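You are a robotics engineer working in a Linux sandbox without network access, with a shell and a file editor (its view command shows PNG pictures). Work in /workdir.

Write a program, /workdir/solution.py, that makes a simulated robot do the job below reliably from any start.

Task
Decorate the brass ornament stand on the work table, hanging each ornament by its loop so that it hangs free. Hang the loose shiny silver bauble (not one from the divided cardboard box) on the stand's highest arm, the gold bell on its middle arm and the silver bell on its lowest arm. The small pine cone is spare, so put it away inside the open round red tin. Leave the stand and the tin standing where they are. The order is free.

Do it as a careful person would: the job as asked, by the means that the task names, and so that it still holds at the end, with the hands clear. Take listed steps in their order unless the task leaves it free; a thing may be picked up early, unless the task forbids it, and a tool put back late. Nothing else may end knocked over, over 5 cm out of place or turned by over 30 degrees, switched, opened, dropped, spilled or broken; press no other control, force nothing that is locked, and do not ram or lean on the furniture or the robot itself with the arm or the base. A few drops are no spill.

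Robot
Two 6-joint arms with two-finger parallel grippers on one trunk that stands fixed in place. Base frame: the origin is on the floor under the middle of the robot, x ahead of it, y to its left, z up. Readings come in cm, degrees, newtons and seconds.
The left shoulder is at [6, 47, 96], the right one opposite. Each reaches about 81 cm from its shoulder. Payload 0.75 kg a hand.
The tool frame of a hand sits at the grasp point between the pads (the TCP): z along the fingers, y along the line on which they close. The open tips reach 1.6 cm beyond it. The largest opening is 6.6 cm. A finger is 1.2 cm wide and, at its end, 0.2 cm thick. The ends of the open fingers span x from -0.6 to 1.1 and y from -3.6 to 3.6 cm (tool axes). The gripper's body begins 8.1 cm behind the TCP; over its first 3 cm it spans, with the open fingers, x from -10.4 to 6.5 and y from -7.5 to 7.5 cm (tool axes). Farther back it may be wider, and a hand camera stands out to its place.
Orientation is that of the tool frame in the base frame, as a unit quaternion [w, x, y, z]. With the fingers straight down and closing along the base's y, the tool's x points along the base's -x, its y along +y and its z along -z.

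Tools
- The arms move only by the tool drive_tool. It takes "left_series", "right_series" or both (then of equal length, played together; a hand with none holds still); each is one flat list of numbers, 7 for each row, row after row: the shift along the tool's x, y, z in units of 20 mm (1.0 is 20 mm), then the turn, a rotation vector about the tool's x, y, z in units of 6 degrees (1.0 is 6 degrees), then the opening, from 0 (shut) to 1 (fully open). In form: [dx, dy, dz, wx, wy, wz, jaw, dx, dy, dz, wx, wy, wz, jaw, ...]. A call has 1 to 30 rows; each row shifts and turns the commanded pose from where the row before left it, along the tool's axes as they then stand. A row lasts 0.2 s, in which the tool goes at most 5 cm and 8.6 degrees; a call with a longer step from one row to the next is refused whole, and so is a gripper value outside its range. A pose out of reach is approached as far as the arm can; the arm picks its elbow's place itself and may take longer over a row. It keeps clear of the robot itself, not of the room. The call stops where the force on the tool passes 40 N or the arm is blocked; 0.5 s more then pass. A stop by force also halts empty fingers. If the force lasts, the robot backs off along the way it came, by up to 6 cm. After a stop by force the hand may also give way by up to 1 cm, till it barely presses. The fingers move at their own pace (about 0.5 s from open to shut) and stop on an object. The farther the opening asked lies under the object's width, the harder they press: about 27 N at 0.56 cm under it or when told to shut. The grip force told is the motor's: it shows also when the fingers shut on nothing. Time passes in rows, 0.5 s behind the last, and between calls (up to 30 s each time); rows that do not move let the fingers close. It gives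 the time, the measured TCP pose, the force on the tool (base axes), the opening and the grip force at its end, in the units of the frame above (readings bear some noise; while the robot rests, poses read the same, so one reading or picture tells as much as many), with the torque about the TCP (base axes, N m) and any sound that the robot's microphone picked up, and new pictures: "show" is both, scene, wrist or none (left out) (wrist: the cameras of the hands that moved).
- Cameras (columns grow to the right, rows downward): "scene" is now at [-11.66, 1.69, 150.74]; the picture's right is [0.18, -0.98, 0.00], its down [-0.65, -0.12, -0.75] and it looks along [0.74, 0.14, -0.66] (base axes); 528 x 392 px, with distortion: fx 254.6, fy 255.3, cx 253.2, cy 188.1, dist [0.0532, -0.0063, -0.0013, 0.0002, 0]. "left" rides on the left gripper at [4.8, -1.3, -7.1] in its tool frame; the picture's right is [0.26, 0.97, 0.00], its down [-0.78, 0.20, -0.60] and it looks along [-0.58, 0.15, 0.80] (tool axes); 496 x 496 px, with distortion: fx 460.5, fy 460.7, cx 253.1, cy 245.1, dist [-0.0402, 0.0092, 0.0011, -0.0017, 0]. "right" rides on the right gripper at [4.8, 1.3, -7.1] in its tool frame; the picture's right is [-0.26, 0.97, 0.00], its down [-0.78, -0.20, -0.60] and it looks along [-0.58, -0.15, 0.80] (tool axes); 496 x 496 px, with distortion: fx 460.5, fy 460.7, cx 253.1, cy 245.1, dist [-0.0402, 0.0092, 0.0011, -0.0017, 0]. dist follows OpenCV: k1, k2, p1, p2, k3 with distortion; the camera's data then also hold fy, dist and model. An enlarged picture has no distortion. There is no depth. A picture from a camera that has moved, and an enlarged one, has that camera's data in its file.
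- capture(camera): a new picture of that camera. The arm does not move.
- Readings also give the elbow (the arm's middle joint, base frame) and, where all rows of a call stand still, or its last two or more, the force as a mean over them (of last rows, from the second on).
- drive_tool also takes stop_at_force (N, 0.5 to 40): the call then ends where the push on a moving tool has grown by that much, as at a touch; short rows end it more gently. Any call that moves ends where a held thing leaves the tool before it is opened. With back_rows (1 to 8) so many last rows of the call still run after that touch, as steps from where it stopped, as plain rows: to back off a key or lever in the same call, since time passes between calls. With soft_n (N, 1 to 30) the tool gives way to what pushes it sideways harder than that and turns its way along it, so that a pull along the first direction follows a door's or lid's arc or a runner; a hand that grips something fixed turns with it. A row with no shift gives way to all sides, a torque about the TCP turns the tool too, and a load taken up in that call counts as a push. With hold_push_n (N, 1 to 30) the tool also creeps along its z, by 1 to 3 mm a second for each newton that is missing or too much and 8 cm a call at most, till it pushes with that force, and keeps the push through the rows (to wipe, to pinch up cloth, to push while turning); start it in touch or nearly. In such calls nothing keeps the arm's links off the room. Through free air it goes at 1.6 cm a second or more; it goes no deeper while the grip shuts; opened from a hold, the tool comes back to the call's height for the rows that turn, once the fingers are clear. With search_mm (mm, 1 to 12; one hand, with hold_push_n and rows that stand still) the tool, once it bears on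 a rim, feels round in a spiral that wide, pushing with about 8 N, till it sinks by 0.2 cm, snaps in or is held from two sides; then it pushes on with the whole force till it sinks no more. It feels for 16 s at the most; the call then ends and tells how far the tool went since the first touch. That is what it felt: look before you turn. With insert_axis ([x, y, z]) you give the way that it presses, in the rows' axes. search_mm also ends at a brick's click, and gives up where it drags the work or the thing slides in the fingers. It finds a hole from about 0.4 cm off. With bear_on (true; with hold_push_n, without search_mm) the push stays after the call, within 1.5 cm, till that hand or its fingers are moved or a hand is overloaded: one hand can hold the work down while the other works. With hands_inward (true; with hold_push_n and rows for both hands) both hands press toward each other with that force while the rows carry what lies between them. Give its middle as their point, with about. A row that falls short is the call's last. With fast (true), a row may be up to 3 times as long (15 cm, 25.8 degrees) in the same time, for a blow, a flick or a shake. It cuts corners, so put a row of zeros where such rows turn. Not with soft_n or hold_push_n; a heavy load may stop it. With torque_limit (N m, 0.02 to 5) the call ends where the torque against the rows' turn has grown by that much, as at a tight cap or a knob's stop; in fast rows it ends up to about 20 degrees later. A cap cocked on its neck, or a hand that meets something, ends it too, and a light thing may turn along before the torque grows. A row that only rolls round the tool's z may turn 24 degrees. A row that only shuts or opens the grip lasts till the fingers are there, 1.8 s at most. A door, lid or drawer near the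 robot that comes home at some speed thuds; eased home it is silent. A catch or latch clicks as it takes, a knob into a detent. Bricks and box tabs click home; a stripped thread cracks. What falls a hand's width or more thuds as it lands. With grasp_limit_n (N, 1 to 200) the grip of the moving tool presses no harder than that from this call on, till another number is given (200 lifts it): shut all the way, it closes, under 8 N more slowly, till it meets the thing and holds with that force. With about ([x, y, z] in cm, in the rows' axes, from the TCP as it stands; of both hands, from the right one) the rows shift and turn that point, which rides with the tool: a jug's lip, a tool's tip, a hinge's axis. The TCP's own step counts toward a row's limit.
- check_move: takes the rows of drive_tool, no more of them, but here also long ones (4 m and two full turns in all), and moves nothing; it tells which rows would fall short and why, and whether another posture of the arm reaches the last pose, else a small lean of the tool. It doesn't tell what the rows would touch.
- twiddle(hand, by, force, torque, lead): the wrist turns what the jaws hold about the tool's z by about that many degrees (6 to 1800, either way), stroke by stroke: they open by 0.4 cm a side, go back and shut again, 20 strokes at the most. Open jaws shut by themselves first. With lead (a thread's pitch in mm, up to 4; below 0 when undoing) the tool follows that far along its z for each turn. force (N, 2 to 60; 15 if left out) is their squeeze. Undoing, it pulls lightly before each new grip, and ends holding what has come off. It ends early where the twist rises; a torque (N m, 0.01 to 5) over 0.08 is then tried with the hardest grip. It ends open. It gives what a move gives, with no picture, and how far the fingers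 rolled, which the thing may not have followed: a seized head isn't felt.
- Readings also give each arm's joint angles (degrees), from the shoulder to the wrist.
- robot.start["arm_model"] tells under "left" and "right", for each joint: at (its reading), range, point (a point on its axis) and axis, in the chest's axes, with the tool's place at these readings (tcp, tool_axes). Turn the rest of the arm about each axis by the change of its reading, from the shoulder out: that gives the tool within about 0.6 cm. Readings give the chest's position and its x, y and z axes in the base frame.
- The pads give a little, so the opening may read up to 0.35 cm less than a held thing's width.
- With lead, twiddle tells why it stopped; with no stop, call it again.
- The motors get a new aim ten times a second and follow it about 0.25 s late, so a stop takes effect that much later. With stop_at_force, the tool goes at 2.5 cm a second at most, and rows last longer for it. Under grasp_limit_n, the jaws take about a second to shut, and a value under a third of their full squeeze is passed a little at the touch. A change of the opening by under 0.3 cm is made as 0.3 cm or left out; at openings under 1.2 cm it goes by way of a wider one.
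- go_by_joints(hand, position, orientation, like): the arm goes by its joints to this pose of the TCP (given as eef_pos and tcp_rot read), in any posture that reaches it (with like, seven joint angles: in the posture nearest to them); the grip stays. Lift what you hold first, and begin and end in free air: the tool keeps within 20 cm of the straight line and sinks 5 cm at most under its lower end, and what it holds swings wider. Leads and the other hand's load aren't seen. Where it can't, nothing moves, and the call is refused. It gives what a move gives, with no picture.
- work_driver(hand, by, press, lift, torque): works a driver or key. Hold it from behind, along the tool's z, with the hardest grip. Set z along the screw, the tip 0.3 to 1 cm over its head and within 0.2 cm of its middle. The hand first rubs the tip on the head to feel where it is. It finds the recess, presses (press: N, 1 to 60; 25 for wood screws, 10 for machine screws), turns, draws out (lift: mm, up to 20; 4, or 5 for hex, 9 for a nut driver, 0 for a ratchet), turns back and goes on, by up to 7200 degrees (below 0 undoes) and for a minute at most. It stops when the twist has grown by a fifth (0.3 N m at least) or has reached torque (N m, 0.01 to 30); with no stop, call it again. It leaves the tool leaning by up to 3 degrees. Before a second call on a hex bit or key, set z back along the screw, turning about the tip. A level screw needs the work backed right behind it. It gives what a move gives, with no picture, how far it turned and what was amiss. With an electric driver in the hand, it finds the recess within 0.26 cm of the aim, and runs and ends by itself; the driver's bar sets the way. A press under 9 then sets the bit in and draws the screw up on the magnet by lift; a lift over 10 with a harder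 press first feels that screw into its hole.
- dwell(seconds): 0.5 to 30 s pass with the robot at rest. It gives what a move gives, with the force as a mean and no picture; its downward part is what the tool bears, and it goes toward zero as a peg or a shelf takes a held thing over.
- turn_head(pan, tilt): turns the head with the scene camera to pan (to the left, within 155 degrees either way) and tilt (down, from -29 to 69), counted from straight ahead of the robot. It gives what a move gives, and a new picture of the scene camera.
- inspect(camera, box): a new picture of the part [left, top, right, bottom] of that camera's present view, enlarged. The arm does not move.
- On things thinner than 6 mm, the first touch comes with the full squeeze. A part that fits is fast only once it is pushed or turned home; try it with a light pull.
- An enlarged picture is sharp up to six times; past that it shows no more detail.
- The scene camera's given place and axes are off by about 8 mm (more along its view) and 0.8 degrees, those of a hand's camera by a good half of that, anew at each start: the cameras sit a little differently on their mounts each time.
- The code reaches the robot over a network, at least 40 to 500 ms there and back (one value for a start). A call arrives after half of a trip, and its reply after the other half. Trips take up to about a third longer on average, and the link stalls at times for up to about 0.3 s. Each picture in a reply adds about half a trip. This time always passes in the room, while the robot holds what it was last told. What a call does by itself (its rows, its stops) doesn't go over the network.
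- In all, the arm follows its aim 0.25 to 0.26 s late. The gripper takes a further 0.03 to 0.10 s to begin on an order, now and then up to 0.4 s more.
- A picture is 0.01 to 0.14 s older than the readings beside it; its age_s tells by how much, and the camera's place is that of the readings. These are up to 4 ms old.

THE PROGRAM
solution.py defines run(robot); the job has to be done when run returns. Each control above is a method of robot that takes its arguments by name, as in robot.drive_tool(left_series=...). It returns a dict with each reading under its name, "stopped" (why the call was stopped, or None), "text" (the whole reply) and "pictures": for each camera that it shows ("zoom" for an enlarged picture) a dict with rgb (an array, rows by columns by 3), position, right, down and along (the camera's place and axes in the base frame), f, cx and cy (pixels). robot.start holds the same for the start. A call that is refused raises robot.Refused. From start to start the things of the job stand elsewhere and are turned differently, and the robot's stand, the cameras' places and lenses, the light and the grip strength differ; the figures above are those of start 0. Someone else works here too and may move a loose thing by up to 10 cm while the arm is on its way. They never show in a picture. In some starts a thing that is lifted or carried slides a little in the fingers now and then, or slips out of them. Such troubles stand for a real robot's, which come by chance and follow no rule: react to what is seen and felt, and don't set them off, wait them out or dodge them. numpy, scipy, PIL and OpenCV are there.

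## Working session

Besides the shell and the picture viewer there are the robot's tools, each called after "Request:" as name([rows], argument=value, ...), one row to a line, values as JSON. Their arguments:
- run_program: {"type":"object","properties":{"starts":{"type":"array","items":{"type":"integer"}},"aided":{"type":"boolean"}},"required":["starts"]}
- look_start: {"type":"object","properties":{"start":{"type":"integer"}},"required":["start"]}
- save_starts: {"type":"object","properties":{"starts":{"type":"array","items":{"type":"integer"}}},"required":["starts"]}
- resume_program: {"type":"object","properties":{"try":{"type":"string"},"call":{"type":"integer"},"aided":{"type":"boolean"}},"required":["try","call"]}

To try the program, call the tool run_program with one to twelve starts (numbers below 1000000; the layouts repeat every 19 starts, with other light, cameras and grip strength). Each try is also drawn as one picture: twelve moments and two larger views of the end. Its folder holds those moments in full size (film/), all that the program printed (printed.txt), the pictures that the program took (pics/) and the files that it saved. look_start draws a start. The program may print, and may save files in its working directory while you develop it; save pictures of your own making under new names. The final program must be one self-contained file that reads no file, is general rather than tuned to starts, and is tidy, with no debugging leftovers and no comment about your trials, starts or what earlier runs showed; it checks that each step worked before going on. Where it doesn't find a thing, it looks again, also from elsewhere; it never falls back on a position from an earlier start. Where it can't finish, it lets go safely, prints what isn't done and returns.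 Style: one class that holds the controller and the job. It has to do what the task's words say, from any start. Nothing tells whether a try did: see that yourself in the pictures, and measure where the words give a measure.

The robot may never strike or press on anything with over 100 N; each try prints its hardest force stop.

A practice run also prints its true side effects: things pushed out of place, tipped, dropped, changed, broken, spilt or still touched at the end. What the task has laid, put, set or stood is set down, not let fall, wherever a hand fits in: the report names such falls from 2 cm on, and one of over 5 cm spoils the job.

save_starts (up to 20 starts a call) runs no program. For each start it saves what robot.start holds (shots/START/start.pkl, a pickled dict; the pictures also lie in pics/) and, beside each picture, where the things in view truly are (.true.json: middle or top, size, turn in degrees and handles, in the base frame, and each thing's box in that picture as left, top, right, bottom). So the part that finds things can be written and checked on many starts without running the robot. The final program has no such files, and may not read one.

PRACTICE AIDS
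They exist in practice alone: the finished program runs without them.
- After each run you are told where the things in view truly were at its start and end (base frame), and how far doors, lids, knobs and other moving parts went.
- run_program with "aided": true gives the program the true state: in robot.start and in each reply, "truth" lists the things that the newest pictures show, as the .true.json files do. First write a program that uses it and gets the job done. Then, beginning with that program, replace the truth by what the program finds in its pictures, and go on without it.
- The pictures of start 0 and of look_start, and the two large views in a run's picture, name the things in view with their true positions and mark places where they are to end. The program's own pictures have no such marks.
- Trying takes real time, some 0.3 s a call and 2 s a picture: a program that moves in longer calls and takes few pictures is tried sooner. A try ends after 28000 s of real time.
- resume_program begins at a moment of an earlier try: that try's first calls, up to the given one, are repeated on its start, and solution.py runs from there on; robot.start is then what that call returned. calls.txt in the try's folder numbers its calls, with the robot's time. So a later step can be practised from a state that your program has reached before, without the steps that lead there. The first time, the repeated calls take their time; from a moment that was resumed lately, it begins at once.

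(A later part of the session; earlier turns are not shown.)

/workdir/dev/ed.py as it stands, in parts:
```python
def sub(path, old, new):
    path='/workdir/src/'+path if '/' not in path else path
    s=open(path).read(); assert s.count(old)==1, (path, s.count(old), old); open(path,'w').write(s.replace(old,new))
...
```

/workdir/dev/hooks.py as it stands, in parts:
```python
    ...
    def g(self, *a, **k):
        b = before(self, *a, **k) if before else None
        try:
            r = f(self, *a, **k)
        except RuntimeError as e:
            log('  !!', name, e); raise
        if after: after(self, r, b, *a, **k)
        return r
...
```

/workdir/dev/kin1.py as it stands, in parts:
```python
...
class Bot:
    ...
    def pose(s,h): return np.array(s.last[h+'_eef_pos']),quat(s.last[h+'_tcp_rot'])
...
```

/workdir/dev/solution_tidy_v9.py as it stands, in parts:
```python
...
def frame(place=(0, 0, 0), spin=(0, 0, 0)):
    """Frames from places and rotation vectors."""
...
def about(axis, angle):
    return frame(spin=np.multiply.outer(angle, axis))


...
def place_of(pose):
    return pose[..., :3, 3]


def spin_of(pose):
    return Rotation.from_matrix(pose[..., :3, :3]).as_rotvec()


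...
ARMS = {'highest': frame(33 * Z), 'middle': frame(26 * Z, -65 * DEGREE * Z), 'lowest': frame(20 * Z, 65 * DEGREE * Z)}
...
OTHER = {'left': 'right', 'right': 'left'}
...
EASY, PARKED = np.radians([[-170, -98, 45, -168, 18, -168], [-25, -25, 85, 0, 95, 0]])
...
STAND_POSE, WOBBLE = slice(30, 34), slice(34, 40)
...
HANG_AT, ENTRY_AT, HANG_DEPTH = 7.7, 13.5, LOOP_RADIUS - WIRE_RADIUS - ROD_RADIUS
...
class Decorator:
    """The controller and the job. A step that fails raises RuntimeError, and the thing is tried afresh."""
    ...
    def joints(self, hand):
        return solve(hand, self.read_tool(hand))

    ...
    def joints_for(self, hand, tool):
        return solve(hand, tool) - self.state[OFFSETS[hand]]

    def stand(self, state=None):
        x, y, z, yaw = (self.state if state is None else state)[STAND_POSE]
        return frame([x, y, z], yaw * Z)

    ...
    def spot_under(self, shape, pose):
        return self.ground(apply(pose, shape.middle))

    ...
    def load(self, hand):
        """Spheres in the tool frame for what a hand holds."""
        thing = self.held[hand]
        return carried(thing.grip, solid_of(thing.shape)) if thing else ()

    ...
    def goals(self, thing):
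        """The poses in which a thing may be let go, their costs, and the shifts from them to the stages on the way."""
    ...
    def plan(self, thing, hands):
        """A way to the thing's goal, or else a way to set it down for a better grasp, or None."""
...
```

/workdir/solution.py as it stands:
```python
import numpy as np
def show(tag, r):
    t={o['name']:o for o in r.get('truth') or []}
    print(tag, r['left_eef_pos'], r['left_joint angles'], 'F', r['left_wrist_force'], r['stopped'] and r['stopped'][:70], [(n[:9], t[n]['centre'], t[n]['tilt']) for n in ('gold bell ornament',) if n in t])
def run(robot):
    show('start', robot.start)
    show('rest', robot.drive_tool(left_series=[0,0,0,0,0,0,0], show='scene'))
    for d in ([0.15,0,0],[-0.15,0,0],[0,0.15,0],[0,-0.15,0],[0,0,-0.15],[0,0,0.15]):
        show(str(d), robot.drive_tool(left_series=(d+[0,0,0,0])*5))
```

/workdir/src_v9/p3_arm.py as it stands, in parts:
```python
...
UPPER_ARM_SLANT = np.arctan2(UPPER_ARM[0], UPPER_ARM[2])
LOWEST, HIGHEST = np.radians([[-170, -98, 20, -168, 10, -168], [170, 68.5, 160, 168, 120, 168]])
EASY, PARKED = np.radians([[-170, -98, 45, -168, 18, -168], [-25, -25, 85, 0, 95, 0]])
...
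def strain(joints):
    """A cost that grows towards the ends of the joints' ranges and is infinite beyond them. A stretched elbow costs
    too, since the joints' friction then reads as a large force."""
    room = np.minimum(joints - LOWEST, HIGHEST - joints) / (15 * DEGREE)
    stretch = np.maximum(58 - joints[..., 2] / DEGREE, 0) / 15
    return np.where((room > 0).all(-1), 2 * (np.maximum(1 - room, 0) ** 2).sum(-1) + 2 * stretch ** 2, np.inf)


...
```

```bash
cd /workdir && cp dev/solution_tidy_v9.py solution.py; cat > dev/pl9.py <<'EOF'
import sys,json,pickle,os,time,numpy as np,glob
src=''.join(open(f).read() for f in sorted(glob.glob(sys.argv[1]+'/p[1-7]*.py')))+open('/workdir/dev/hooks.py').read()
os.makedirs('/tmp/mock',exist_ok=True); os.chdir('/tmp/mock'); exec(compile(src,'s','exec'))
L=json.load(open('/workdir/dev/layouts.json'))
def job(n):
    class R: start=dict(pickle.load(open(f'/workdir/shots/{n}/start.pkl','rb')),truth=L[n])
    j=Decorator(R); T=j.truth; S=T['stand']; j.state[STAND_POSE]=[*S[:3,3],spin_of(S)[2]]
    for t in j.things: t.pose=T[t.name]
    j.joints=lambda hand: PARKED; j.homes=[j.spot_under(t.shape,t.pose) for t in j.things]
    return j
def tell(j,t,p):
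    if not p: return 'NONE'
    q=np.degrees(j.joints_for(p.hand,t.pose@p.grasp)); g=np.degrees(p.joints[:-1])
    return '%s%s c%.1f pick e%.0f w%.0f goal e%.0f w%.0f tilt%.0f'%(p.hand[0],'' if p.goals.final else ' REGRASP',p.cost,q[2],q[4],g[:,2].min(),g[:,4].min(),np.degrees(np.arccos(min(1,p.goal[2,2]))))
if __name__=='__main__':
  for n in sys.argv[2:]:
    j=job(n); S=j.stand(); out=[]
    for t in j.ornaments:
        t0=time.time(); p=j.plan(t,OTHER); s=tell(j,t,p)
        if t.name=='gold bell' and p:
            t.grasped.append(t.pose@p.grasp); s+=' >> '+tell(j,t,j.plan(t,OTHER))
        out.append(s)
        t.pose=S@ARMS[t.arm]@frame([7.7,0,-HANG_DEPTH-t.shape.loop])@about(Z,np.pi/2) if t.arm else frame(place_of(j.tin.pose)); t.placed=True
    print(n,' | '.join(out),flush=True)
EOF
(OMP_NUM_THREADS=1 timeout 500 python3 dev/pl9.py /workdir/src $(seq 0 9) > v/s0.txt 2>&1 & OMP_NUM_THREADS=1 timeout 500 python3 dev/pl9.py /workdir/src $(seq 10 18) > v/s1.txt 2>&1; wait); cat v/s0.txt v/s1.txt | sed 's/ tilt0//g; s/pick //g; s/goal /→/g'
```

```text
0 l c8.3 e60 w64 →e49 w63 tilt10 >> l c12.6 e82 w40 →e54 w58 tilt10 | l c11.5 e53 w37 →e85 w95 tilt10 | r c9.5 e99 w44 →e46 w63 | r c4.0 e111 w29 →e86 w38
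1 l c13.2 e59 w33 →e74 w21 tilt10 >> l c16.2 e50 w39 →e64 w36 tilt20 | l c13.9 e51 w22 →e78 w95 tilt10 | r c16.6 e91 w24 →e48 w31 | r c4.4 e84 w23 →e54 w41 tilt10
2 l c12.0 e74 w34 →e74 w23 tilt10 >> l c14.8 e68 w35 →e64 w37 tilt20 | l c13.9 e51 w22 →e78 w95 tilt10 | r c7.4 e76 w56 →e58 w61 | r c4.4 e85 w25 →e54 w41 tilt10
3 l c8.6 e68 w48 →e52 w61 tilt10 >> l c13.3 e91 w23 →e83 w14 tilt10 | l c11.5 e53 w37 →e85 w95 tilt10 | r c7.7 e106 w43 →e75 w53 | r c4.1 e87 w63 →e89 w34
4 l c13.0 e70 w39 →e85 w19 tilt20 >> l c14.9 e68 w26 →e71 w31 tilt20 | l c12.9 e53 w30 →e83 w87 tilt10 | r c7.3 e90 w51 →e71 w59 | r c7.3 e92 w34 →e61 w41 tilt10
5 l c8.6 e68 w48 →e52 w61 tilt10 >> l c13.3 e91 w23 →e83 w14 tilt10 | l c11.5 e53 w37 →e85 w95 tilt10 | r c7.4 e107 w37 →e92 w42 | r c4.0 e87 w61 →e89 w34
6 l c8.0 e75 w43 →e54 w56 >> l c12.1 e63 w55 →e52 w61 tilt10 | l c11.0 e58 w38 →e87 w94 tilt10 | r c7.4 e119 w37 →e102 w43 | r c4.1 e122 w33 →e100 w37
7 l c12.0 e74 w34 →e74 w23 tilt10 >> l c14.8 e68 w35 →e64 w37 tilt20 | l c13.9 e51 w22 →e78 w95 tilt10 | r c11.0 e99 w27 →e58 w40 | r c7.6 e65 w57 →e58 w29
8 l c14.3 e61 w53 →e74 w11 >> l c17.9 e82 w28 →e75 w19 tilt10 | l c13.9 e51 w22 →e78 w95 tilt10 | r c11.9 e84 w28 →e48 w41 | r c4.4 e84 w23 →e54 w41 tilt10
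9 l c8.6 e68 w48 →e52 w61 tilt10 >> l c13.3 e91 w23 →e83 w14 tilt10 | l c11.5 e53 w37 →e85 w95 tilt10 | r c8.0 e105 w41 →e63 w57 | r c4.9 e66 w83 →e88 w27 tilt10
10 l c12.2 e61 w45 →e74 w23 tilt10 >> l c15.1 e65 w34 →e64 w36 tilt20 | l c13.9 e51 w22 →e78 w95 tilt10 | r c7.7 e80 w49 →e55 w60 | r c4.4 e62 w61 →e59 w27
11 l c14.0 e65 w45 →e74 w11 >> l c15.8 e77 w18 →e46 w62 tilt30 | l c13.9 e51 w22 →e78 w95 tilt10 | r c7.5 e71 w57 →e57 w62 | r c4.4 e84 w23 →e54 w41 tilt10
12 l c10.6 e58 w54 →e47 w61 tilt14 >> l c13.6 e82 w30 →e79 w17 tilt10 | l c12.9 e53 w30 →e83 w87 tilt10 | r c7.9 e92 w46 →e57 w59 | r c6.5 e66 w69 →e80 w20
13 l c8.0 e75 w43 →e54 w56 >> l c12.1 e63 w55 →e52 w61 tilt10 | l c11.0 e58 w38 →e87 w94 tilt10 | r c7.5 e115 w36 →e88 w46 | r c4.1 e122 w33 →e100 w37
14 l c16.4 e70 w15 →e46 w62 tilt30 >> l c17.1 e66 w38 →e72 w30 tilt14 | l c13.9 e51 w22 →e78 w95 tilt10 | r c9.3 e64 w48 →e60 w48 | r c4.4 e84 w23 →e54 w41 tilt10
15 l c11.4 e62 w50 →e47 w61 tilt14 >> l c13.7 e84 w27 →e79 w17 tilt10 | l c12.9 e53 w30 →e83 w87 tilt10 | r c7.5 e88 w50 →e81 w50 | r c3.9 e98 w25 →e70 w41
16 l c8.6 e68 w48 →e52 w61 tilt10 >> l c13.3 e91 w23 →e83 w14 tilt10 | l c11.5 e53 w37 →e85 w95 tilt10 | r c7.5 e99 w46 →e72 w56 | r c4.0 e111 w29 →e86 w38
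17 l c12.0 e76 w30 →e74 w23 tilt10 >> l c14.7 e70 w31 →e64 w37 tilt20 | l c13.9 e51 w22 →e78 w95 tilt10 | r c8.1 e82 w48 →e51 w61 | r c4.4 e84 w23 →e54 w41 tilt10
18 l c12.0 e74 w34 →e74 w23 tilt10 >> l c14.8 e68 w35 →e64 w37 tilt20 | l c13.9 e51 w22 →e78 w95 tilt10 | r c8.5 e81 w49 →e48 w62 | r c4.4 e84 w23 →e54 w41 tilt10
```

```bash
cd /workdir && cat > v/el.py <<'EOF'
import pickle,glob,numpy as np
for f in sorted(glob.glob('/workdir/runs/0[12][0-9]_start*/rec.pkl')):
    if int(f.split('/')[-2][:3])<19: continue
    R=[r for r in pickle.load(open(f,'rb')) if r['kind']=='follow']
    e=np.degrees([min(r['goal'][2],r['q'][2]) for r in R])
    if e.min()<46: print(f.split('/')[-2][4:],'%.0f'%e.min(),R[e.argmin()]['hand'][0],'n<45:',(e<45).sum(),end='; ')
EOF
python3 v/el.py
cat > v/e.py <<'EOF'
import sys; sys.path.insert(0,'/workdir/dev')
from ed import sub
f='/workdir/src/p3_arm.py'
sub(f,'[[-170, -98, 20, -168, 10, -168]','[[-170, -98, 40, -168, 10, -168]')
sub(f,'''    """A cost that grows towards the ends of the joints' ranges and is infinite beyond them. A stretched elbow costs
    too, since the joints' friction then reads as a large force."""''','''    """A cost that grows towards the ends of the joints' ranges and is infinite beyond them. The elbow is kept well
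    bent, since in a stretched arm the joints' friction reads as a force that stops it."""''')
sub(f,'np.maximum(58 - joints[..., 2] / DEGREE, 0) / 15','np.maximum(58 - joints[..., 2] / DEGREE, 0) / 12')
EOF
python3 v/e.py; echo; (OMP_NUM_THREADS=1 timeout 500 python3 dev/pl9.py /workdir/src $(seq 0 9) > v/s0.txt 2>&1 & OMP_NUM_THREADS=1 timeout 500 python3 dev/pl9.py /workdir/src $(seq 10 18) > v/s1.txt 2>&1; wait); cat v/s0.txt v/s1.txt | sed 's/ tilt0//g; s/pick //g; s/goal /→/g' | grep -v "^\(5\|9\|16\|13\|7\|17\|10\) "
```

```text
start149 36 r n<45: 4; start152 43 l n<45: 4; start153 46 l n<45: 0; start160 45 r n<45: 0; start163 43 l n<45: 1; start166 41 l n<45: 3; start167 46 l n<45: 0; start168 43 l n<45: 1; start171 44 r n<45: 1; start176 44 l n<45: 1; start177 31 r n<45: 19; start179 43 r n<45: 1; start183 42 l n<45: 2; start188 44 r n<45: 1; 
0 l c8.8 e73 w51 →e52 w61 tilt10 >> l c13.1 e60 w63 →e53 w58 tilt14 | l c11.7 e53 w37 →e85 w95 tilt10 | r c10.0 e105 w38 →e61 w50 | r c4.0 e111 w29 →e86 w38
1 l c13.2 e59 w33 →e74 w21 tilt10 >> l c16.7 e58 w27 →e72 w25 tilt22 | l c14.3 e51 w22 →e78 w95 tilt10 | r c17.1 e91 w36 →e59 w24 | r c4.5 e84 w23 →e55 w33
2 l c12.0 e74 w34 →e74 w23 tilt10 >> l c14.8 e68 w35 →e64 w37 tilt20 | l c14.3 e51 w22 →e78 w95 tilt10 | r c7.4 e76 w56 →e58 w61 | r c4.5 e85 w25 →e54 w41 tilt10
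3 l c9.0 e68 w48 →e52 w61 tilt10 >> l c13.3 e91 w23 →e83 w14 tilt10 | l c11.7 e53 w37 →e85 w95 tilt10 | r c7.7 e106 w43 →e75 w53 | r c4.1 e87 w63 →e89 w34
4 l c13.0 e70 w39 →e85 w19 tilt20 >> l c14.9 e68 w26 →e71 w31 tilt20 | l c13.0 e61 w20 →e84 w95 tilt10 | r c7.3 e90 w51 →e71 w59 | r c7.3 e92 w34 →e61 w41 tilt10
6 l c8.0 e75 w43 →e58 w55 tilt10 >> l c12.1 e92 w26 →e83 w19 tilt10 | l c11.0 e58 w38 →e87 w94 tilt10 | r c7.4 e119 w37 →e102 w43 | r c4.1 e122 w33 →e100 w37
8 l c14.3 e61 w53 →e74 w11 >> l c17.9 e82 w28 →e75 w19 tilt10 | l c14.3 e51 w22 →e78 w95 tilt10 | r c12.8 e84 w28 →e48 w41 | r c4.5 e84 w23 →e55 w33
11 l c14.0 e65 w45 →e74 w11 >> l c17.1 e77 w18 →e46 w62 tilt30 | l c14.3 e51 w22 →e78 w95 tilt10 | r c7.5 e71 w57 →e57 w62 | r c4.5 e84 w23 →e55 w33
12 l c11.7 e58 w54 →e47 w61 tilt14 >> l c13.6 e82 w30 →e79 w17 tilt10 | l c13.0 e61 w20 →e84 w95 tilt10 | r c7.9 e92 w46 →e57 w59 | r c6.5 e66 w69 →e80 w20
14 l c17.1 e66 w38 →e72 w30 tilt14 >> l c17.7 e70 w15 →e46 w62 tilt30 | l c14.3 e51 w22 →e78 w95 tilt10 | r c9.3 e64 w48 →e60 w48 | r c4.5 e84 w23 →e55 w33
15 l c12.3 e73 w37 →e50 w58 tilt14 >> l c14.8 e78 w25 →e70 w32 tilt20 | l c13.0 e61 w20 →e84 w95 tilt10 | r c7.5 e88 w50 →e81 w50 | r c3.9 e98 w25 →e70 w41
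18 l c12.0 e74 w34 →e74 w23 tilt10 >> l c14.8 e68 w35 →e64 w37 tilt20 | l c14.3 e51 w22 →e78 w95 tilt10 | r c9.4 e80 w50 →e48 w62 | r c4.5 e84 w23 →e55 w33
```

```bash
cd /workdir && cat dev/build.sh && diff -r src src_v9; wc -l src/*.py; awk 'length>120' src/*.py
```

```text
#!/bin/bash
cd /workdir; cat src/p[1-7]*.py > solution.py; for f in "$@"; do cat dev/$f.py >> solution.py; done; python3 -m py_compile solution.py; wc -l solution.py
diff -r src/p3_arm.py src_v9/p3_arm.py
7c7
< LOWEST, HIGHEST = np.radians([[-170, -98, 40, -168, 10, -168], [170, 68.5, 160, 168, 120, 168]])
---
> LOWEST, HIGHEST = np.radians([[-170, -98, 20, -168, 10, -168], [170, 68.5, 160, 168, 120, 168]])
41,42c41,42
<     """A cost that grows towards the ends of the joints' ranges and is infinite beyond them. The elbow is kept well
<     bent, since in a stretched arm the joints' friction reads as a force that stops it."""
---
>     """A cost that grows towards the ends of the joints' ranges and is infinite beyond them. A stretched elbow costs
>     too, since the joints' friction then reads as a large force."""
44c44
<     stretch = np.maximum(58 - joints[..., 2] / DEGREE, 0) / 12
---
>     stretch = np.maximum(58 - joints[..., 2] / DEGREE, 0) / 15
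   97 src/p1_base.py
  110 src/p2_shapes.py
  124 src/p3_arm.py
  385 src/p4_vis.py
  333 src/p5_job.py
  127 src/p6_find.py
  417 src/p7_job.py
 1593 total
```

```bash
cd /workdir && dev/build.sh hooks && (time OMP_NUM_THREADS=1 timeout 280 python3 dev/mock2.py 1 8 > /tmp/m1.txt 2>&1 &  OMP_NUM_THREADS=1 timeout 280 python3 dev/mock2.py 14 12 > /tmp/m2.txt 2>&1; wait); tail -n 12 /tmp/m1.txt; tail -n 12 /tmp/m2.txt
```

```text
1702 solution.py
mock 1 calls 119 pics 35 sim s 300 cpu 10.6 []
mock 8 calls 112 pics 34 sim s 294 cpu 12.9 []
mock 14 calls 118 pics 35 sim s 299 cpu 11.4 []
mock 12 calls 113 pics 35 sim s 293 cpu 15.2 []
real	0m23.858s
user	0m23.258s
sys	0m0.376s
```

```bash
cd /workdir && cat src/p1_base.py src/p3_arm.py src/p5_job.py
```

```text
"""Hangs three ornaments on the brass stand and puts the spare pine cone into the tin.

Things are found by fitting their outlines to pictures. Pictures of the stand and of the fingers also
calibrate the arms and cameras. One hand carries, while the other hand's camera watches the loop.
Lengths are in cm, angles in radians, and poses are 4 x 4 frames in the robot's base frame.
"""
from itertools import product
from types import SimpleNamespace as Data

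import cv2
import numpy as np
from numpy.linalg import inv, norm
from scipy.spatial.transform import Rotation

X, Y, Z = np.eye(3)
DEGREE = np.pi / 180


def altered(data, **changes):
    return Data(**{**vars(data), **changes})


# ---------------------------------------------------------------- frames

def unit(vector):
    return vector / norm(vector, axis=-1, keepdims=True)


def frame(place=(0, 0, 0), spin=(0, 0, 0)):
    """Frames from places and rotation vectors."""
    place, spin = np.broadcast_arrays(np.asarray(place, float), np.asarray(spin, float))
    pose = np.zeros(place.shape[:-1] + (4, 4))
    pose[..., :3, :3] = Rotation.from_rotvec(np.array(spin).reshape(-1, 3)).as_matrix().reshape(place.shape + (3,))
    pose[..., :3, 3], pose[..., 3, 3] = place, 1
    return pose


def from_axes(place, *axes):
    pose = frame(place)
    pose[..., :3, :3] = np.stack(axes, -1)
    return pose


def about(axis, angle):
    return frame(spin=np.multiply.outer(angle, axis))


def around(pivot, spin):
    return frame(pivot, spin) @ frame(-pivot)


def place_of(pose):
    return pose[..., :3, 3]


def spin_of(pose):
    return Rotation.from_matrix(pose[..., :3, :3]).as_rotvec()


def apply(pose, points):
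    return points @ np.swapaxes(pose[..., :3, :3], -1, -2) + place_of(pose)


def difference(pose, other, anchor):
    """The shift of an anchor point and the turn that lead from the other pose to this one."""
    return np.r_[apply(pose, anchor) - apply(other, anchor), spin_of(pose @ inv(other))]


def likeness(poses, other, width):
    """From 1 for poses like the other one to 0 for those far from it; `width` is a turn, which 6 cm weigh as 1."""
    apart = norm(place_of(poses - other), axis=1) / 6 + norm(spin_of(poses @ inv(other)), axis=1)
    return np.exp(-(apart / width) ** 2)


def spread(shift, turn):
    """Six deviations from those of a shift (cm) and a turn (degrees)."""
    return np.r_[np.broadcast_to(shift, 3), np.broadcast_to(turn, 3) * DEGREE]


def grid(*ranges):
    return np.array(list(product(*ranges)), float).T


def circle(count):
    angle = np.arange(count) * 2 * np.pi / count
    return np.column_stack([np.cos(angle), np.sin(angle), 0 * angle])


def balls(centres, radius):
    centres = np.reshape(centres, (-1, 3))
    return np.column_stack([centres, np.broadcast_to(radius, len(centres))])


def carried(pose, spheres):
    return balls(apply(pose, spheres[:, :3]), spheres[:, 3])


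# ---------------------------------------------------------------- the arms

OTHER = {'left': 'right', 'right': 'left'}
SIDE = {'left': -1, 'right': 1}
UPPER_ARM, FOREARM, HAND_LENGTH, FULL_OPENING = np.array([5.95, 0, 30]), 30.0, 20.0, 6.6
UPPER_ARM_SLANT = np.arctan2(UPPER_ARM[0], UPPER_ARM[2])
LOWEST, HIGHEST = np.radians([[-170, -98, 40, -168, 10, -168], [170, 68.5, 160, 168, 120, 168]])
EASY, PARKED = np.radians([[-170, -98, 45, -168, 18, -168], [-25, -25, 85, 0, 95, 0]])
TRUNK = balls(np.linspace([4, -60, 74], [4, 60, 74], 13), 14)
FINGERS = slice(6, 14)


def shoulder(hand):
    return np.array([6.0, -47.0 * SIDE[hand], 96.0])


def links(hand, joints):
    """The frames of the upper arm, the forearm and the tool."""
    angles = np.moveaxis(joints * [SIDE[hand], 1, 1, SIDE[hand], 1, SIDE[hand]], -1, 0)
    upper = frame(shoulder(hand)) @ about(Z, angles[0]) @ about(Y, angles[1])
    fore = upper @ frame(UPPER_ARM) @ about(Y, angles[2])
    wrist = fore @ frame(FOREARM * Z) @ about(Z, angles[3]) @ about(Y, angles[4]) @ about(Z, angles[5])
    return upper, fore, wrist @ frame(HAND_LENGTH * Z)


def solve(hand, tool):
    """The joint angles for tool poses, elbow up; out of reach, the elbow comes out straight."""
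    wrist = apply(tool, -HAND_LENGTH * Z) - shoulder(hand)
    span, upper = norm(wrist, axis=-1), norm(UPPER_ARM)
    bend = np.arccos(np.clip((span ** 2 - upper ** 2 - FOREARM ** 2) / (2 * upper * FOREARM), -1, 1))
    waist = np.arctan2(wrist[..., 1], wrist[..., 0])
    lean = np.arccos(wrist[..., 2] / span) - np.arctan2(FOREARM * np.sin(bend), upper + FOREARM * np.cos(bend))
    rest = about(Y, -lean - bend) @ about(Z, -waist) @ tool
    return np.stack([SIDE[hand] * waist, lean - UPPER_ARM_SLANT, bend + UPPER_ARM_SLANT,
                     SIDE[hand] * np.arctan2(rest[..., 1, 2], rest[..., 0, 2]),
                     np.arccos(np.clip(rest[..., 2, 2], -1, 1)),
                     SIDE[hand] * np.arctan2(rest[..., 2, 1], -rest[..., 2, 0])], -1)


def strain(joints):
    """A cost that grows towards the ends of the joints' ranges and is infinite beyond them. The elbow is kept well
    bent, since in a stretched arm the joints' friction reads as a force that stops it."""
    room = np.minimum(joints - LOWEST, HIGHEST - joints) / (15 * DEGREE)
    stretch = np.maximum(58 - joints[..., 2] / DEGREE, 0) / 12
    return np.where((room > 0).all(-1), 2 * (np.maximum(1 - room, 0) ** 2).sum(-1) + 2 * stretch ** 2, np.inf)


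def straight_way(hand, start, goal, shares):
    """Postures between two others in which the wrist turns evenly while the TCP keeps near the straight line."""
    path, (first, last) = start + shares * (goal - start), place_of(links(hand, np.array([start, goal]))[2])
    for _ in range(8):
        tools = links(hand, path)[2]
        shifted = frame(0.5 * (first + shares * (last - first) - place_of(tools))) @ tools
        path[:, :3] = solve(hand, shifted)[:, :3]
    return path


def lag(hand, joints):
    """How far the joints rest beyond their command, by weight and friction, after falling and after rising angles."""
    upper, fore, tool = links(hand, joints)
    levers = np.array([upper[:3, :3] @ unit(UPPER_ARM), fore[:3, 2], tool[:3, 2]]) @ np.cross(upper[:3, 1], Z)
    return np.radians([[0.15, levers @ [1.76, 1.94, 0.75] - 1.01, levers @ [0, 0.75, 0.07] + 0.05, 0.2, 0.35, 0.2],
                       [-0.15, levers @ [0.57, 0.17, 0.2] - 0.72, levers @ [0, 0.49, 0.07] - 0.65, -0.2, -0.2, -0.2]])


def arm_boxes(hand, joints, opening, load=()):
    """An arm as rounded boxes (frames, half sizes, radii), with spheres in the tool frame as its load."""
    upper, fore, tool = links(hand, joints)
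    parts = [([0, 0, -10.3], [3, 7.5, 2.2], 0), ([-6.6, 0, -11], [4.6, 2.6, 3], 0), ([0, 0, -17.5], [3.2, 3.2, 5.5], 0),
             ([4.35, 1.3 * SIDE[hand], -8.9], [2.35, 2, 2.1], 0)]
    for (near, far), side in product([(0, 1.5), (1.5, 3.2), (3.2, 5.5), (5.5, 9.7)], (-1, 1)):
        depth = 0.25 * near + 0.75 * far
        low = np.array([-0.17 - 0.345 * depth, opening / 2 + 0.095 * near, 1.6 - far])
        high = np.array([0.82 + 0.205 * depth, opening / 2 + min(0.16 + 0.425 * depth, 2.6), 1.6 - near])
        parts.append(((low + high) / 2 * [1, side, 1], (high - low) / 2, 0))
    parts += [(sphere[:3], [0, 0, 0], sphere[3]) for sphere in load]
    centres, halves, radii = zip(*parts)
    limbs = np.stack([upper @ frame(0.75 * UPPER_ARM, UPPER_ARM_SLANT * Y), fore @ frame(FOREARM / 2 * Z)], -3)
    return Data(frames=np.concatenate([limbs, tool[..., None, :, :] @ frame(centres)], -3),
                halves=np.vstack([7.5 * Z, 15 * Z, halves]), radii=np.r_[4.5, 4, radii])


def arm_balls(hand, joints):
    """Generous spheres round an arm, for the other one to keep away from."""
    upper, fore, tool = links(hand, joints)
    hand_points = np.array([[0, 0, -15], [0, 5, -10], [0, -5, -10], [-7, 0, -11], [4, 0, -9], [0, 0, -2]])
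    return balls(np.vstack([np.linspace(place_of(upper), place_of(fore), 4), apply(tool, hand_points),
                            np.linspace(place_of(fore), apply(fore, FOREARM * Z), 5)[1:]]), 7.5)


def clearance(boxes, spheres, floor):
    """The least distance from an arm's boxes to the spheres and the table top, which the fingers may come closer to."""
    axes, places = boxes.frames[..., :3, :3].astype(np.float32), place_of(boxes.frames).astype(np.float32)
    outside = np.abs(spheres[:, :3].astype(np.float32) @ axes - places[..., None, :] @ axes)
    outside = np.maximum(outside - boxes.halves[:, None].astype(np.float32), 0)
    gaps = np.sqrt(np.einsum('...i,...i', outside, outside)) - spheres[:, 3].astype(np.float32)
    heights = places[..., 2] - (np.abs(axes[..., 2, :]) * boxes.halves).sum(-1) - floor
    heights[..., FINGERS] += np.minimum(2 * heights[..., FINGERS] - 0.9, 1.3)
    return (np.minimum(gaps.min(-1), heights) - boxes.radii).min(-1)


def hidden(eyes, points, boxes):
    """Whether one of the boxes lies between an eye and a point."""
    back, halves = inv(boxes.frames), boxes.halves + boxes.radii[:, None] + 0.15
    start, end = (np.einsum('bij,...j->...bi', back[:, :3, :3], ends) + place_of(back) for ends in (eyes, points))
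    low, high = ((side * halves - start) / (end - start + 1e-9) for side in (-1, 1))
    enter, leave = np.minimum(low, high).max(-1), np.maximum(low, high).min(-1)
    return ((enter < leave) & (enter > 0) & (enter < 1)).any(-1)


def cubes(spheres):
    return Data(frames=frame(spheres[:, :3]), halves=0 * spheres[:, :3], radii=spheres[:, 3])


def joined(*sets):
    return Data(**{key: np.concatenate([vars(boxes)[key] for boxes in sets]) for key in vars(sets[0])})


def resampled(path, lengths, shares):
    """The rows of a path at shares of its length; `lengths` are those of its legs."""
    travelled = np.r_[0, np.cumsum(lengths + 1e-9)]
    return np.column_stack([np.interp(shares * travelled[-1], travelled, column) for column in path.T])


# ---------------------------------------------------------------- the job

OFFSETS = {'left': slice(0, 6), 'right': slice(6, 12)}
MOUNTS = {'left': slice(12, 18), 'right': slice(18, 24), 'scene': slice(24, 30)}
STAND_POSE, WOBBLE = slice(30, 34), slice(34, 40)
WORKPLACE, NUDGE = np.array([55.0, 0, 84]), np.array([0.15, 0.15, 0, DEGREE])
HANG_AT, ENTRY_AT, HANG_DEPTH = 7.7, 13.5, LOOP_RADIUS - WIRE_RADIUS - ROD_RADIUS
THREAD_HEIGHT, RELEASE_HEIGHT = 0.4, 0.5 - HANG_DEPTH
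APPROACH, NEAR, LIFT, GRIP_FORCE = 6.5, 4.5, 7.0, 14
TRAVEL_PACE, CARRY_PACE, FINE_PACE = 4.0, 3.0, 0.8
MOST_TRIES, DIRECT_COST = 12, 22

# Looks for a missing thing: the hand, the place that it faces, counted from the stand, and its downward slope.
LOOKOUTS = [('left', [0, 10, 14], 30), ('right', [-15, -13, 3], 60), ('right', [0, -12, 5], 50),
            ('left', [14, 14, 5], 50), ('right', [14, -10, 5], 50), ('left', [-15, 13, 3], 60)]


class Decorator:
    """The controller and the job. A step that fails raises RuntimeError, and the thing is tried afresh."""

    def __init__(self, robot):
        self.robot, self.reading = robot, dict(robot.start)
        self.command, self.held = dict.fromkeys(OTHER), dict.fromkeys(OTHER)
        self.jaw, self.in_step = dict.fromkeys(OTHER, FULL_OPENING), dict.fromkeys(OTHER, False)
        self.rising = {hand: np.zeros(6, int) for hand in OTHER}
        self.extra_lag = {hand: np.zeros((2, 6)) for hand in OTHER}
        self.mount = {hand: inv(self.read_tool(hand)) @ make_view(robot.start['pictures'][hand]).pose for hand in OTHER}
        self.scene = make_view(robot.start['pictures']['scene'])
        joint_deviations = np.radians([1.2, 1.2, 1.5, 3, 3, 3])
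        self.covariance = np.diag(np.r_[joint_deviations, joint_deviations, spread(0.45, 0.5), spread(0.45, 0.5),
                                        spread(1.0, 0.8), 0, 0, 1.0, 0, np.zeros(6)] ** 2)
        self.state = np.zeros(40)
        self.state[STAND_POSE] = 0, 0, TABLE_HEIGHT, 0
        self.stand_found, self.homes = False, []
        self.tin, *self.ornaments = self.things = [
            Data(name=name, shape=shape, arm=arm, tints=tints, pose=None, placed=False, done=False, tries=0, grasped=[])
            for name, shape, arm, *tints in THINGS]

    # ------------------------------------------------------------ readings and the calibrated model

    def call(self, control, **arguments):
        try:
            reply = getattr(self.robot, control)(**arguments)
        except self.robot.Refused as refusal:
            raise RuntimeError(f'{control} was refused: {refusal}') from refusal
        self.reading.update(reply)
        return reply

    def read_tool(self, hand):
        quaternion = np.roll(self.reading[f'{hand}_tcp_rot'], -1)
        return frame(self.reading[f'{hand}_eef_pos'], Rotation.from_quat(quaternion).as_rotvec())

    def joints(self, hand):
        return solve(hand, self.read_tool(hand))

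    def opening(self, hand):
        return self.reading[f'{hand}_gripper_width']

    def true_joints(self, hand, joints=None):
        return (self.joints(hand) if joints is None else joints) + self.state[OFFSETS[hand]]

    def tool(self, hand, joints=None):
        return links(hand, self.true_joints(hand, joints))[2]

    def joints_for(self, hand, tool):
        return solve(hand, tool) - self.state[OFFSETS[hand]]

    def stand(self, state=None):
        x, y, z, yaw = (self.state if state is None else state)[STAND_POSE]
        return frame([x, y, z], yaw * Z)

    def table(self):
        return place_of(self.stand())[2]

    def ground(self, places):
        """The spots below places, on the table or on the foot of the stand."""
        foot = np.interp(norm(places[..., :2] - place_of(self.stand())[:2], axis=-1), (1.6, 6, 9), (1.8, 1, 0))
        return places * [1, 1, 0] + np.multiply.outer(self.table() + foot, Z)

    def spot_under(self, shape, pose):
        return self.ground(apply(pose, shape.middle))

    def clutter(self, without=None):
        """Spheres for the stand and for the things that are known to rest or hang somewhere."""
        things = [thing for thing in self.things if thing.pose is not None and thing is not without]
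        return np.vstack([carried(self.stand(), STAND.solid)]
                         + [carried(thing.pose, solid_of(thing.shape)) for thing in things])

    def obstacles(self, hand, without=None):
        return np.vstack([TRUNK, arm_balls(OTHER[hand], self.true_joints(OTHER[hand])), self.clutter(without)])

    def load(self, hand):
        """Spheres in the tool frame for what a hand holds."""
        thing = self.held[hand]
        return carried(thing.grip, solid_of(thing.shape)) if thing else ()

    def room(self, hand, joints, opening, spheres, load=()):
        """The clearance of an arm in each posture."""
        flat = self.true_joints(hand, joints).reshape(-1, 6)
        return np.concatenate([clearance(arm_boxes(hand, part, opening, load), spheres, self.table())
                               for part in np.array_split(flat, len(flat) // 200 + 1)]).reshape(joints.shape[:-1])

    # ------------------------------------------------------------ moving

    def jump(self, hand, joints):
        """Goes to a posture by an absolute order, after which the commanded pose is known exactly."""
        tool = links(hand, joints)[2]
        self.command[hand] = None
        reply = self.call('go_by_joints', hand=hand, position=place_of(tool).tolist(),
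                          orientation=np.roll(Rotation.from_matrix(tool[:3, :3]).as_quat(), 1).tolist(),
                          like=np.insert(np.degrees(joints), 2, 0).tolist())
        if reply['stopped']:
            raise RuntimeError(f"the {hand} arm stopped: {reply['stopped']}")
        self.command[hand], self.in_step[hand] = joints, True

    def legs(self, hand, path):
        """The lengths of a path's legs in cm, turns counted as the rows' limits weigh them."""
        tools = links(hand, path)[2]
        steps = inv(tools[..., :-1, :, :]) @ tools[..., 1:, :, :]
        turns = np.arccos(np.clip(np.trace(steps, axis1=-2, axis2=-1) / 2 - 1, -1, 1))
        return np.max([norm(place_of(steps), axis=-1), 32 * turns, 25 * np.abs(np.diff(path, axis=-2)).max(-1)], 0)

    def drive(self, hand, commands, **options):
        """Sends commanded postures as rows, with more between those far apart; gives the reason of a stop, if any."""
        path = np.vstack([self.joints(hand) if self.command[hand] is None else self.command[hand], commands])
        counts = (self.legs(hand, path) / 4.4).astype(int) + 1
        path = np.vstack([path[0]] + [np.linspace(a, b, count + 1)[1:] for a, b, count in zip(path, path[1:], counts)])
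        tools = links(hand, path)[2]
        steps = inv(tools[:-1]) @ tools[1:]
        rows = np.column_stack([place_of(steps) / 2, spin_of(steps) / (6 * DEGREE),
                                np.full(len(steps), self.jaw[hand] / FULL_OPENING)])
        for first in range(0, len(rows), 30):
            part = rows[first:first + 30]
            stop = self.call('drive_tool', **{f'{hand}_series': part.ravel().tolist()}, **options)['stopped']
            self.command[hand] = None if stop else path[first + len(part)]
            if stop:
                self.in_step[hand] = False
                return stop
        return None

    def follow(self, hand, path, pace, patience=3):
        """Eases along a path of postures. The command leads each joint by its lag, which is learnt from the result.

        Friction alone can stop a call by force, so the way is taken up again where the hand is clear of everything."""
        path = np.vstack([self.joints(hand), path])
        legs = self.legs(hand, path)
        time = np.linspace(0, 1, int(1.4 * legs.sum() / pace) + 3)
        aims = resampled(path, legs, time ** 2 * (3 - 2 * time))
        commands = []
        for index, aim in enumerate(aims):
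            trend = aims[min(index + 2, len(aims) - 1)] - aims[max(index - 1, 0)]
            self.rising[hand] = np.where(np.abs(trend) > 0.05 * DEGREE, trend > 0, self.rising[hand])
            commands.append(aim - np.choose(self.rising[hand], lag(hand, aim) + self.extra_lag[hand]))
        stop = self.drive(hand, commands + commands[-1:])
        if not stop:
            self.extra_lag[hand][self.rising[hand], range(6)] += 0.6 * (self.joints(hand) - aims[-1])
            self.extra_lag[hand] = np.clip(self.extra_lag[hand], -2.5 * DEGREE, 2.5 * DEGREE)
            return
        room = self.room(hand, self.joints(hand), self.opening(hand), self.obstacles(hand))
        if 'force' not in stop or not patience or room < 0.5:
            raise RuntimeError(f'the {hand} arm stopped: {stop}')
        self.follow(hand, aims[np.argmin(norm(aims - self.joints(hand), axis=1)):], 0.7 * pace, patience - 1)

    def settle(self, hand, tool, tolerance):
        for _ in range(3):
            if norm(place_of(self.tool(hand)) - place_of(tool)) < tolerance:
                return
            self.follow(hand, self.joints_for(hand, tool), FINE_PACE)

    def glide(self, hand, tool, pace=FINE_PACE):
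        """Moves the tool along a straight line."""
        start = self.tool(hand)
        steps = np.outer(np.linspace(0, 1, 13)[1:], difference(tool, start, 0 * Z))
        path = self.joints_for(hand, frame(place_of(start) + steps[:, :3], steps[:, 3:]) @ frame(spin=spin_of(start)))
        if np.any((path < LOWEST - 6 * DEGREE) | (path > HIGHEST + 4 * DEGREE)):
            raise RuntimeError(f'the {hand} arm cannot reach that far')
        self.follow(hand, path, pace)

    def travel(self, hand, goal, margin=3.5):
        """Moves to a posture along a curve that is bent at random until it keeps clear of everything.

        A load goes as straight as it can, so that it stays above the table."""
        start, spheres, thing = self.joints(hand), self.obstacles(hand), self.held[hand]
        time = np.linspace(0, 1, 44)[:, None]
        direct = straight_way(hand, start, goal, time) if thing else start + time * (goal - start)
        line = place_of(links(hand, direct)[2])
        limits = np.min([EASY, start, goal], 0), np.max([HIGHEST, start, goal], 0)
        weights = np.hstack([3 * time * (1 - time) ** 2, 3 * time ** 2 * (1 - time)])
        random, best = np.random.default_rng(0), Data(bends=np.zeros((2, 6)), cost=np.inf)
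        for turn, (scatter, count) in enumerate([(0, 1)] + [(0.5, 30), (0.25, 30), (0.12, 30)] * 5):
            bends = best.bends + scatter * random.normal(size=(count, 2, 6))
            paths = np.clip(direct + weights @ bends, *limits)
            room = self.room(hand, paths, self.opening(hand), spheres, self.load(hand))
            run = np.insert(np.cumsum(self.legs(hand, paths), 1), 0, 0, 1)
            need = np.minimum(np.minimum(room[:, :1] + 0.2 * run, room[:, -1:] + 0.2 * (run[:, -1:] - run)), margin)
            lack = ((need - room) / np.maximum(need, 1)).max(1)
            astray = norm(place_of(links(hand, paths)[2]) - line, axis=-1).mean(1) if thing else 0
            costs = 10 * np.maximum(lack - 0.1, 0) + run[:, -1] / 40 + astray / 8
            pick = np.argmin(costs)
            if costs[pick] < best.cost:
                best = Data(bends=bends[pick], cost=costs[pick], path=paths[pick], lack=lack[pick])
            if best.lack < 0.15 and turn % 3 == 0:
                break
        if best.lack > 0.5:
            raise RuntimeError(f'the {hand} arm has no free way')
        self.follow(hand, best.path[1:], CARRY_PACE if thing else TRAVEL_PACE)

    def park(self, hand):
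        if np.abs(self.joints(hand) - PARKED).max() > 5 * DEGREE:
            self.travel(hand, PARKED)
        if not self.in_step[hand]:
            self.jump(hand, PARKED)

    def set_jaw(self, hand, opening):
        self.jaw[hand] = min(opening, FULL_OPENING)
        resting = self.joints(hand) if self.command[hand] is None else self.command[hand]
        stop = self.drive(hand, [resting] * 6, grasp_limit_n=GRIP_FORCE)
        if stop:
            raise RuntimeError(f'the {hand} hand stopped: {stop}')

    # ------------------------------------------------------------ looking and calibrating

    def camera_pose(self, view, state):
        pose = view.mount @ frame(*np.split(state[MOUNTS[view.camera]], 2)) @ frame(*np.split(state[WOBBLE], 2))
        if view.camera == 'scene':
            return pose
        return links(view.camera, view.joints + state[OFFSETS[view.camera]])[2] @ pose

    def calibrated(self, view, camera):
        view.camera, view.mount = camera, self.mount.get(camera, view.pose)
        view.joints = self.joints(camera) if camera in OTHER else None
        view.pose = self.camera_pose(view, self.state)
        view.boxes = joined(*(arm_boxes(hand, self.true_joints(hand), self.opening(hand)) for hand in OTHER))
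        return view

    def look(self, hand):
        return self.calibrated(make_view(self.call('capture', camera=hand)['pictures'][hand]), hand)

    def zoom(self, middle, width, tiles=1):
        """An enlarged view from the head, `width` cm wide at a place, put together of tiles by tiles pictures."""
        size = np.array(self.scene.rgb.shape[1::-1])
        scale = np.clip(size[0] * tiles * norm(middle - place_of(self.scene.pose)) / (width * self.scene.f), tiles, 6)
        corner = np.clip(project(self.scene, middle) - size * tiles / scale / 2, 0, size * (1 - tiles / scale))
        whole = Data(rgb=np.zeros((size[1] * tiles, size[0] * tiles, 3), np.uint8), pose=self.scene.pose,
                     f=self.scene.f * scale, centre=(self.scene.centre - corner) * scale)
        for place in grid(range(tiles), range(tiles)).T:
            box = np.r_[corner + place * size / scale - 2, corner + (place + 1) * size / scale + 2]
            box = np.clip(box, 0, np.tile(size, 2)).round().astype(int).tolist()
            tile = make_view(self.call('inspect', camera='scene', box=box)['pictures']['zoom'])
            ratio = whole.f / tile.f
            warp = np.column_stack([ratio * np.eye(2), whole.centre - ratio * tile.centre])
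            cv2.warpAffine(tile.rgb, warp, whole.rgb.shape[1::-1], whole.rgb, cv2.INTER_CUBIC, cv2.BORDER_TRANSPARENT)
        return self.calibrated(whole, 'scene')

    def learn(self, view, found, model, wobble):
        """Corrects the calibration and the view by a fitted pose that model(state) should give (an iterated Kalman
        update). `wobble` is the error that this view has on its own. An unlikely fit is turned down."""
        def residual(state):
            expected = view.pose @ inv(self.camera_pose(view, state)) @ model(state)
            return difference(expected, found.pose, found.shape.middle)

        covariance, state = self.covariance.copy(), self.state
        covariance[WOBBLE, WOBBLE] = np.diag(wobble ** 2)
        noise = 2 * found.covariance + np.diag(spread(0.05, [0.15, 0.15, 0.5]) ** 2)
        for _ in range(3):
            error = residual(state)
            slopes = np.column_stack([residual(state + 1e-5 * step) - error for step in np.eye(len(state))]) / 1e-5
            error = error + slopes @ (self.state - state)
            weight = inv(slopes @ covariance @ slopes.T + noise)
            gain = covariance @ slopes.T @ weight
            state = self.state - gain @ error
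        if error @ weight @ error > 45:
            return False
        view.pose = self.camera_pose(view, state)
        self.state, self.covariance = state, covariance - gain @ slopes @ covariance
        self.state[WOBBLE] = self.covariance[WOBBLE] = self.covariance[:, WOBBLE] = 0
        if view.camera in OTHER:
            self.covariance[OFFSETS[view.camera], OFFSETS[view.camera]] += np.eye(6) * (0.05 * DEGREE) ** 2
        return True

    def learn_from_fingers(self, hand, view):
        tool, bare = self.tool(hand), altered(view, boxes=None)
        guesses = frame(np.outer(np.arange(-1.5, 1.6, 0.25), view.pose[:3, 2])) @ tool
        found = locate([bare], make_fingers(self.opening(hand)), guesses, 1.6, 30, spread(0.8, 1.5), tool)
        return found.share > 0.65 and self.learn(
            bare, found, lambda state: links(hand, view.joints + state[OFFSETS[hand]])[2], spread(0.03, 0.1))

    def learn_from_stand(self, view, roughly=False):
        """Finds the stand in a view, which may be several degrees off while an arm is known but roughly."""
        stand, along = self.stand(), view.pose[:3, 2]
        roll, depth = grid(range(-10, 11, 2), (-1.5, 0, 1.5)) if roughly else grid((-1, 0, 1), (0,))
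        guesses = frame(np.outer(depth, along)) @ around(place_of(view.pose), np.outer(roll * DEGREE, along)) @ stand
        reach, deviations = (8, spread(4, 6)) if roughly else (1.5, spread(1.5, 4))
        found = locate([view], STAND, guesses, reach, STAND.density, deviations, stand)
        wobble = spread(0.15, 0.25) if view.camera in OTHER else spread(0.1, 0.1)
        return shows_stand(found) and self.learn(view, found, self.stand, wobble)

    def viewpoints(self, hand, target, distances, slopes, margin, avoid=()):
        """Postures from which a hand's camera faces a target: their joints, eyes and costs."""
        distance, bearing, slope, roll = grid(distances, range(0, 360, 10), slopes, (-50, -25, 0, 25, 50))
        cameras = (frame(target) @ about(Z, bearing * DEGREE) @ about(Y, (90 + slope) * DEGREE)
                   @ about(Z, (90 + roll) * DEGREE) @ frame(np.outer(-distance, Z)))
        mount = self.mount[hand] @ frame(*np.split(self.state[MOUNTS[hand]], 2))
        kept, joints, costs = self.feasible(hand, [cameras @ inv(mount)], distance / 10, [FULL_OPENING],
                                            np.vstack([self.obstacles(hand), *avoid]), margin, 2.0 * margin)
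        if not len(kept):
            raise RuntimeError(f'the {hand} hand has no place to look from')
        return Data(joints=joints[:, 0], eyes=place_of(cameras[kept]), costs=costs)

    def visit(self, hand, options, more_costs, margin=3.5):
        """Goes to the cheapest of the viewpoints, and gives its eye."""
        pick = np.argmin(options.costs + more_costs)
        self.travel(hand, options.joints[pick], margin)
        return options.eyes[pick]

    def calibrate(self, hand):
        """Looks at the stand from unlike postures until three views have been of use."""
        visited, useful = [], 0
        for _ in range(8):
            options = self.viewpoints(hand, apply(self.stand(), 19 * Z), (38, 44), range(0, 71, 10), 5)
            costs = sum(5 * np.exp(-((options.joints - joints) ** 2).sum(1) / 1.5) for joints in visited)
            self.visit(hand, options, costs + 0.3 * norm(options.joints - self.joints(hand), axis=1), margin=8)
            visited.append(self.joints(hand))
            view = self.look(hand)
            self.learn_from_fingers(hand, view)
            if self.learn_from_stand(self.calibrated(view, hand), roughly=True):
                useful += 1
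            else:
                self.track_stand(self.zoom(WORKPLACE, 100, 2))
            if useful == 3:
                return self.park(hand)
        raise RuntimeError(f'the {hand} hand does not see the stand')
```

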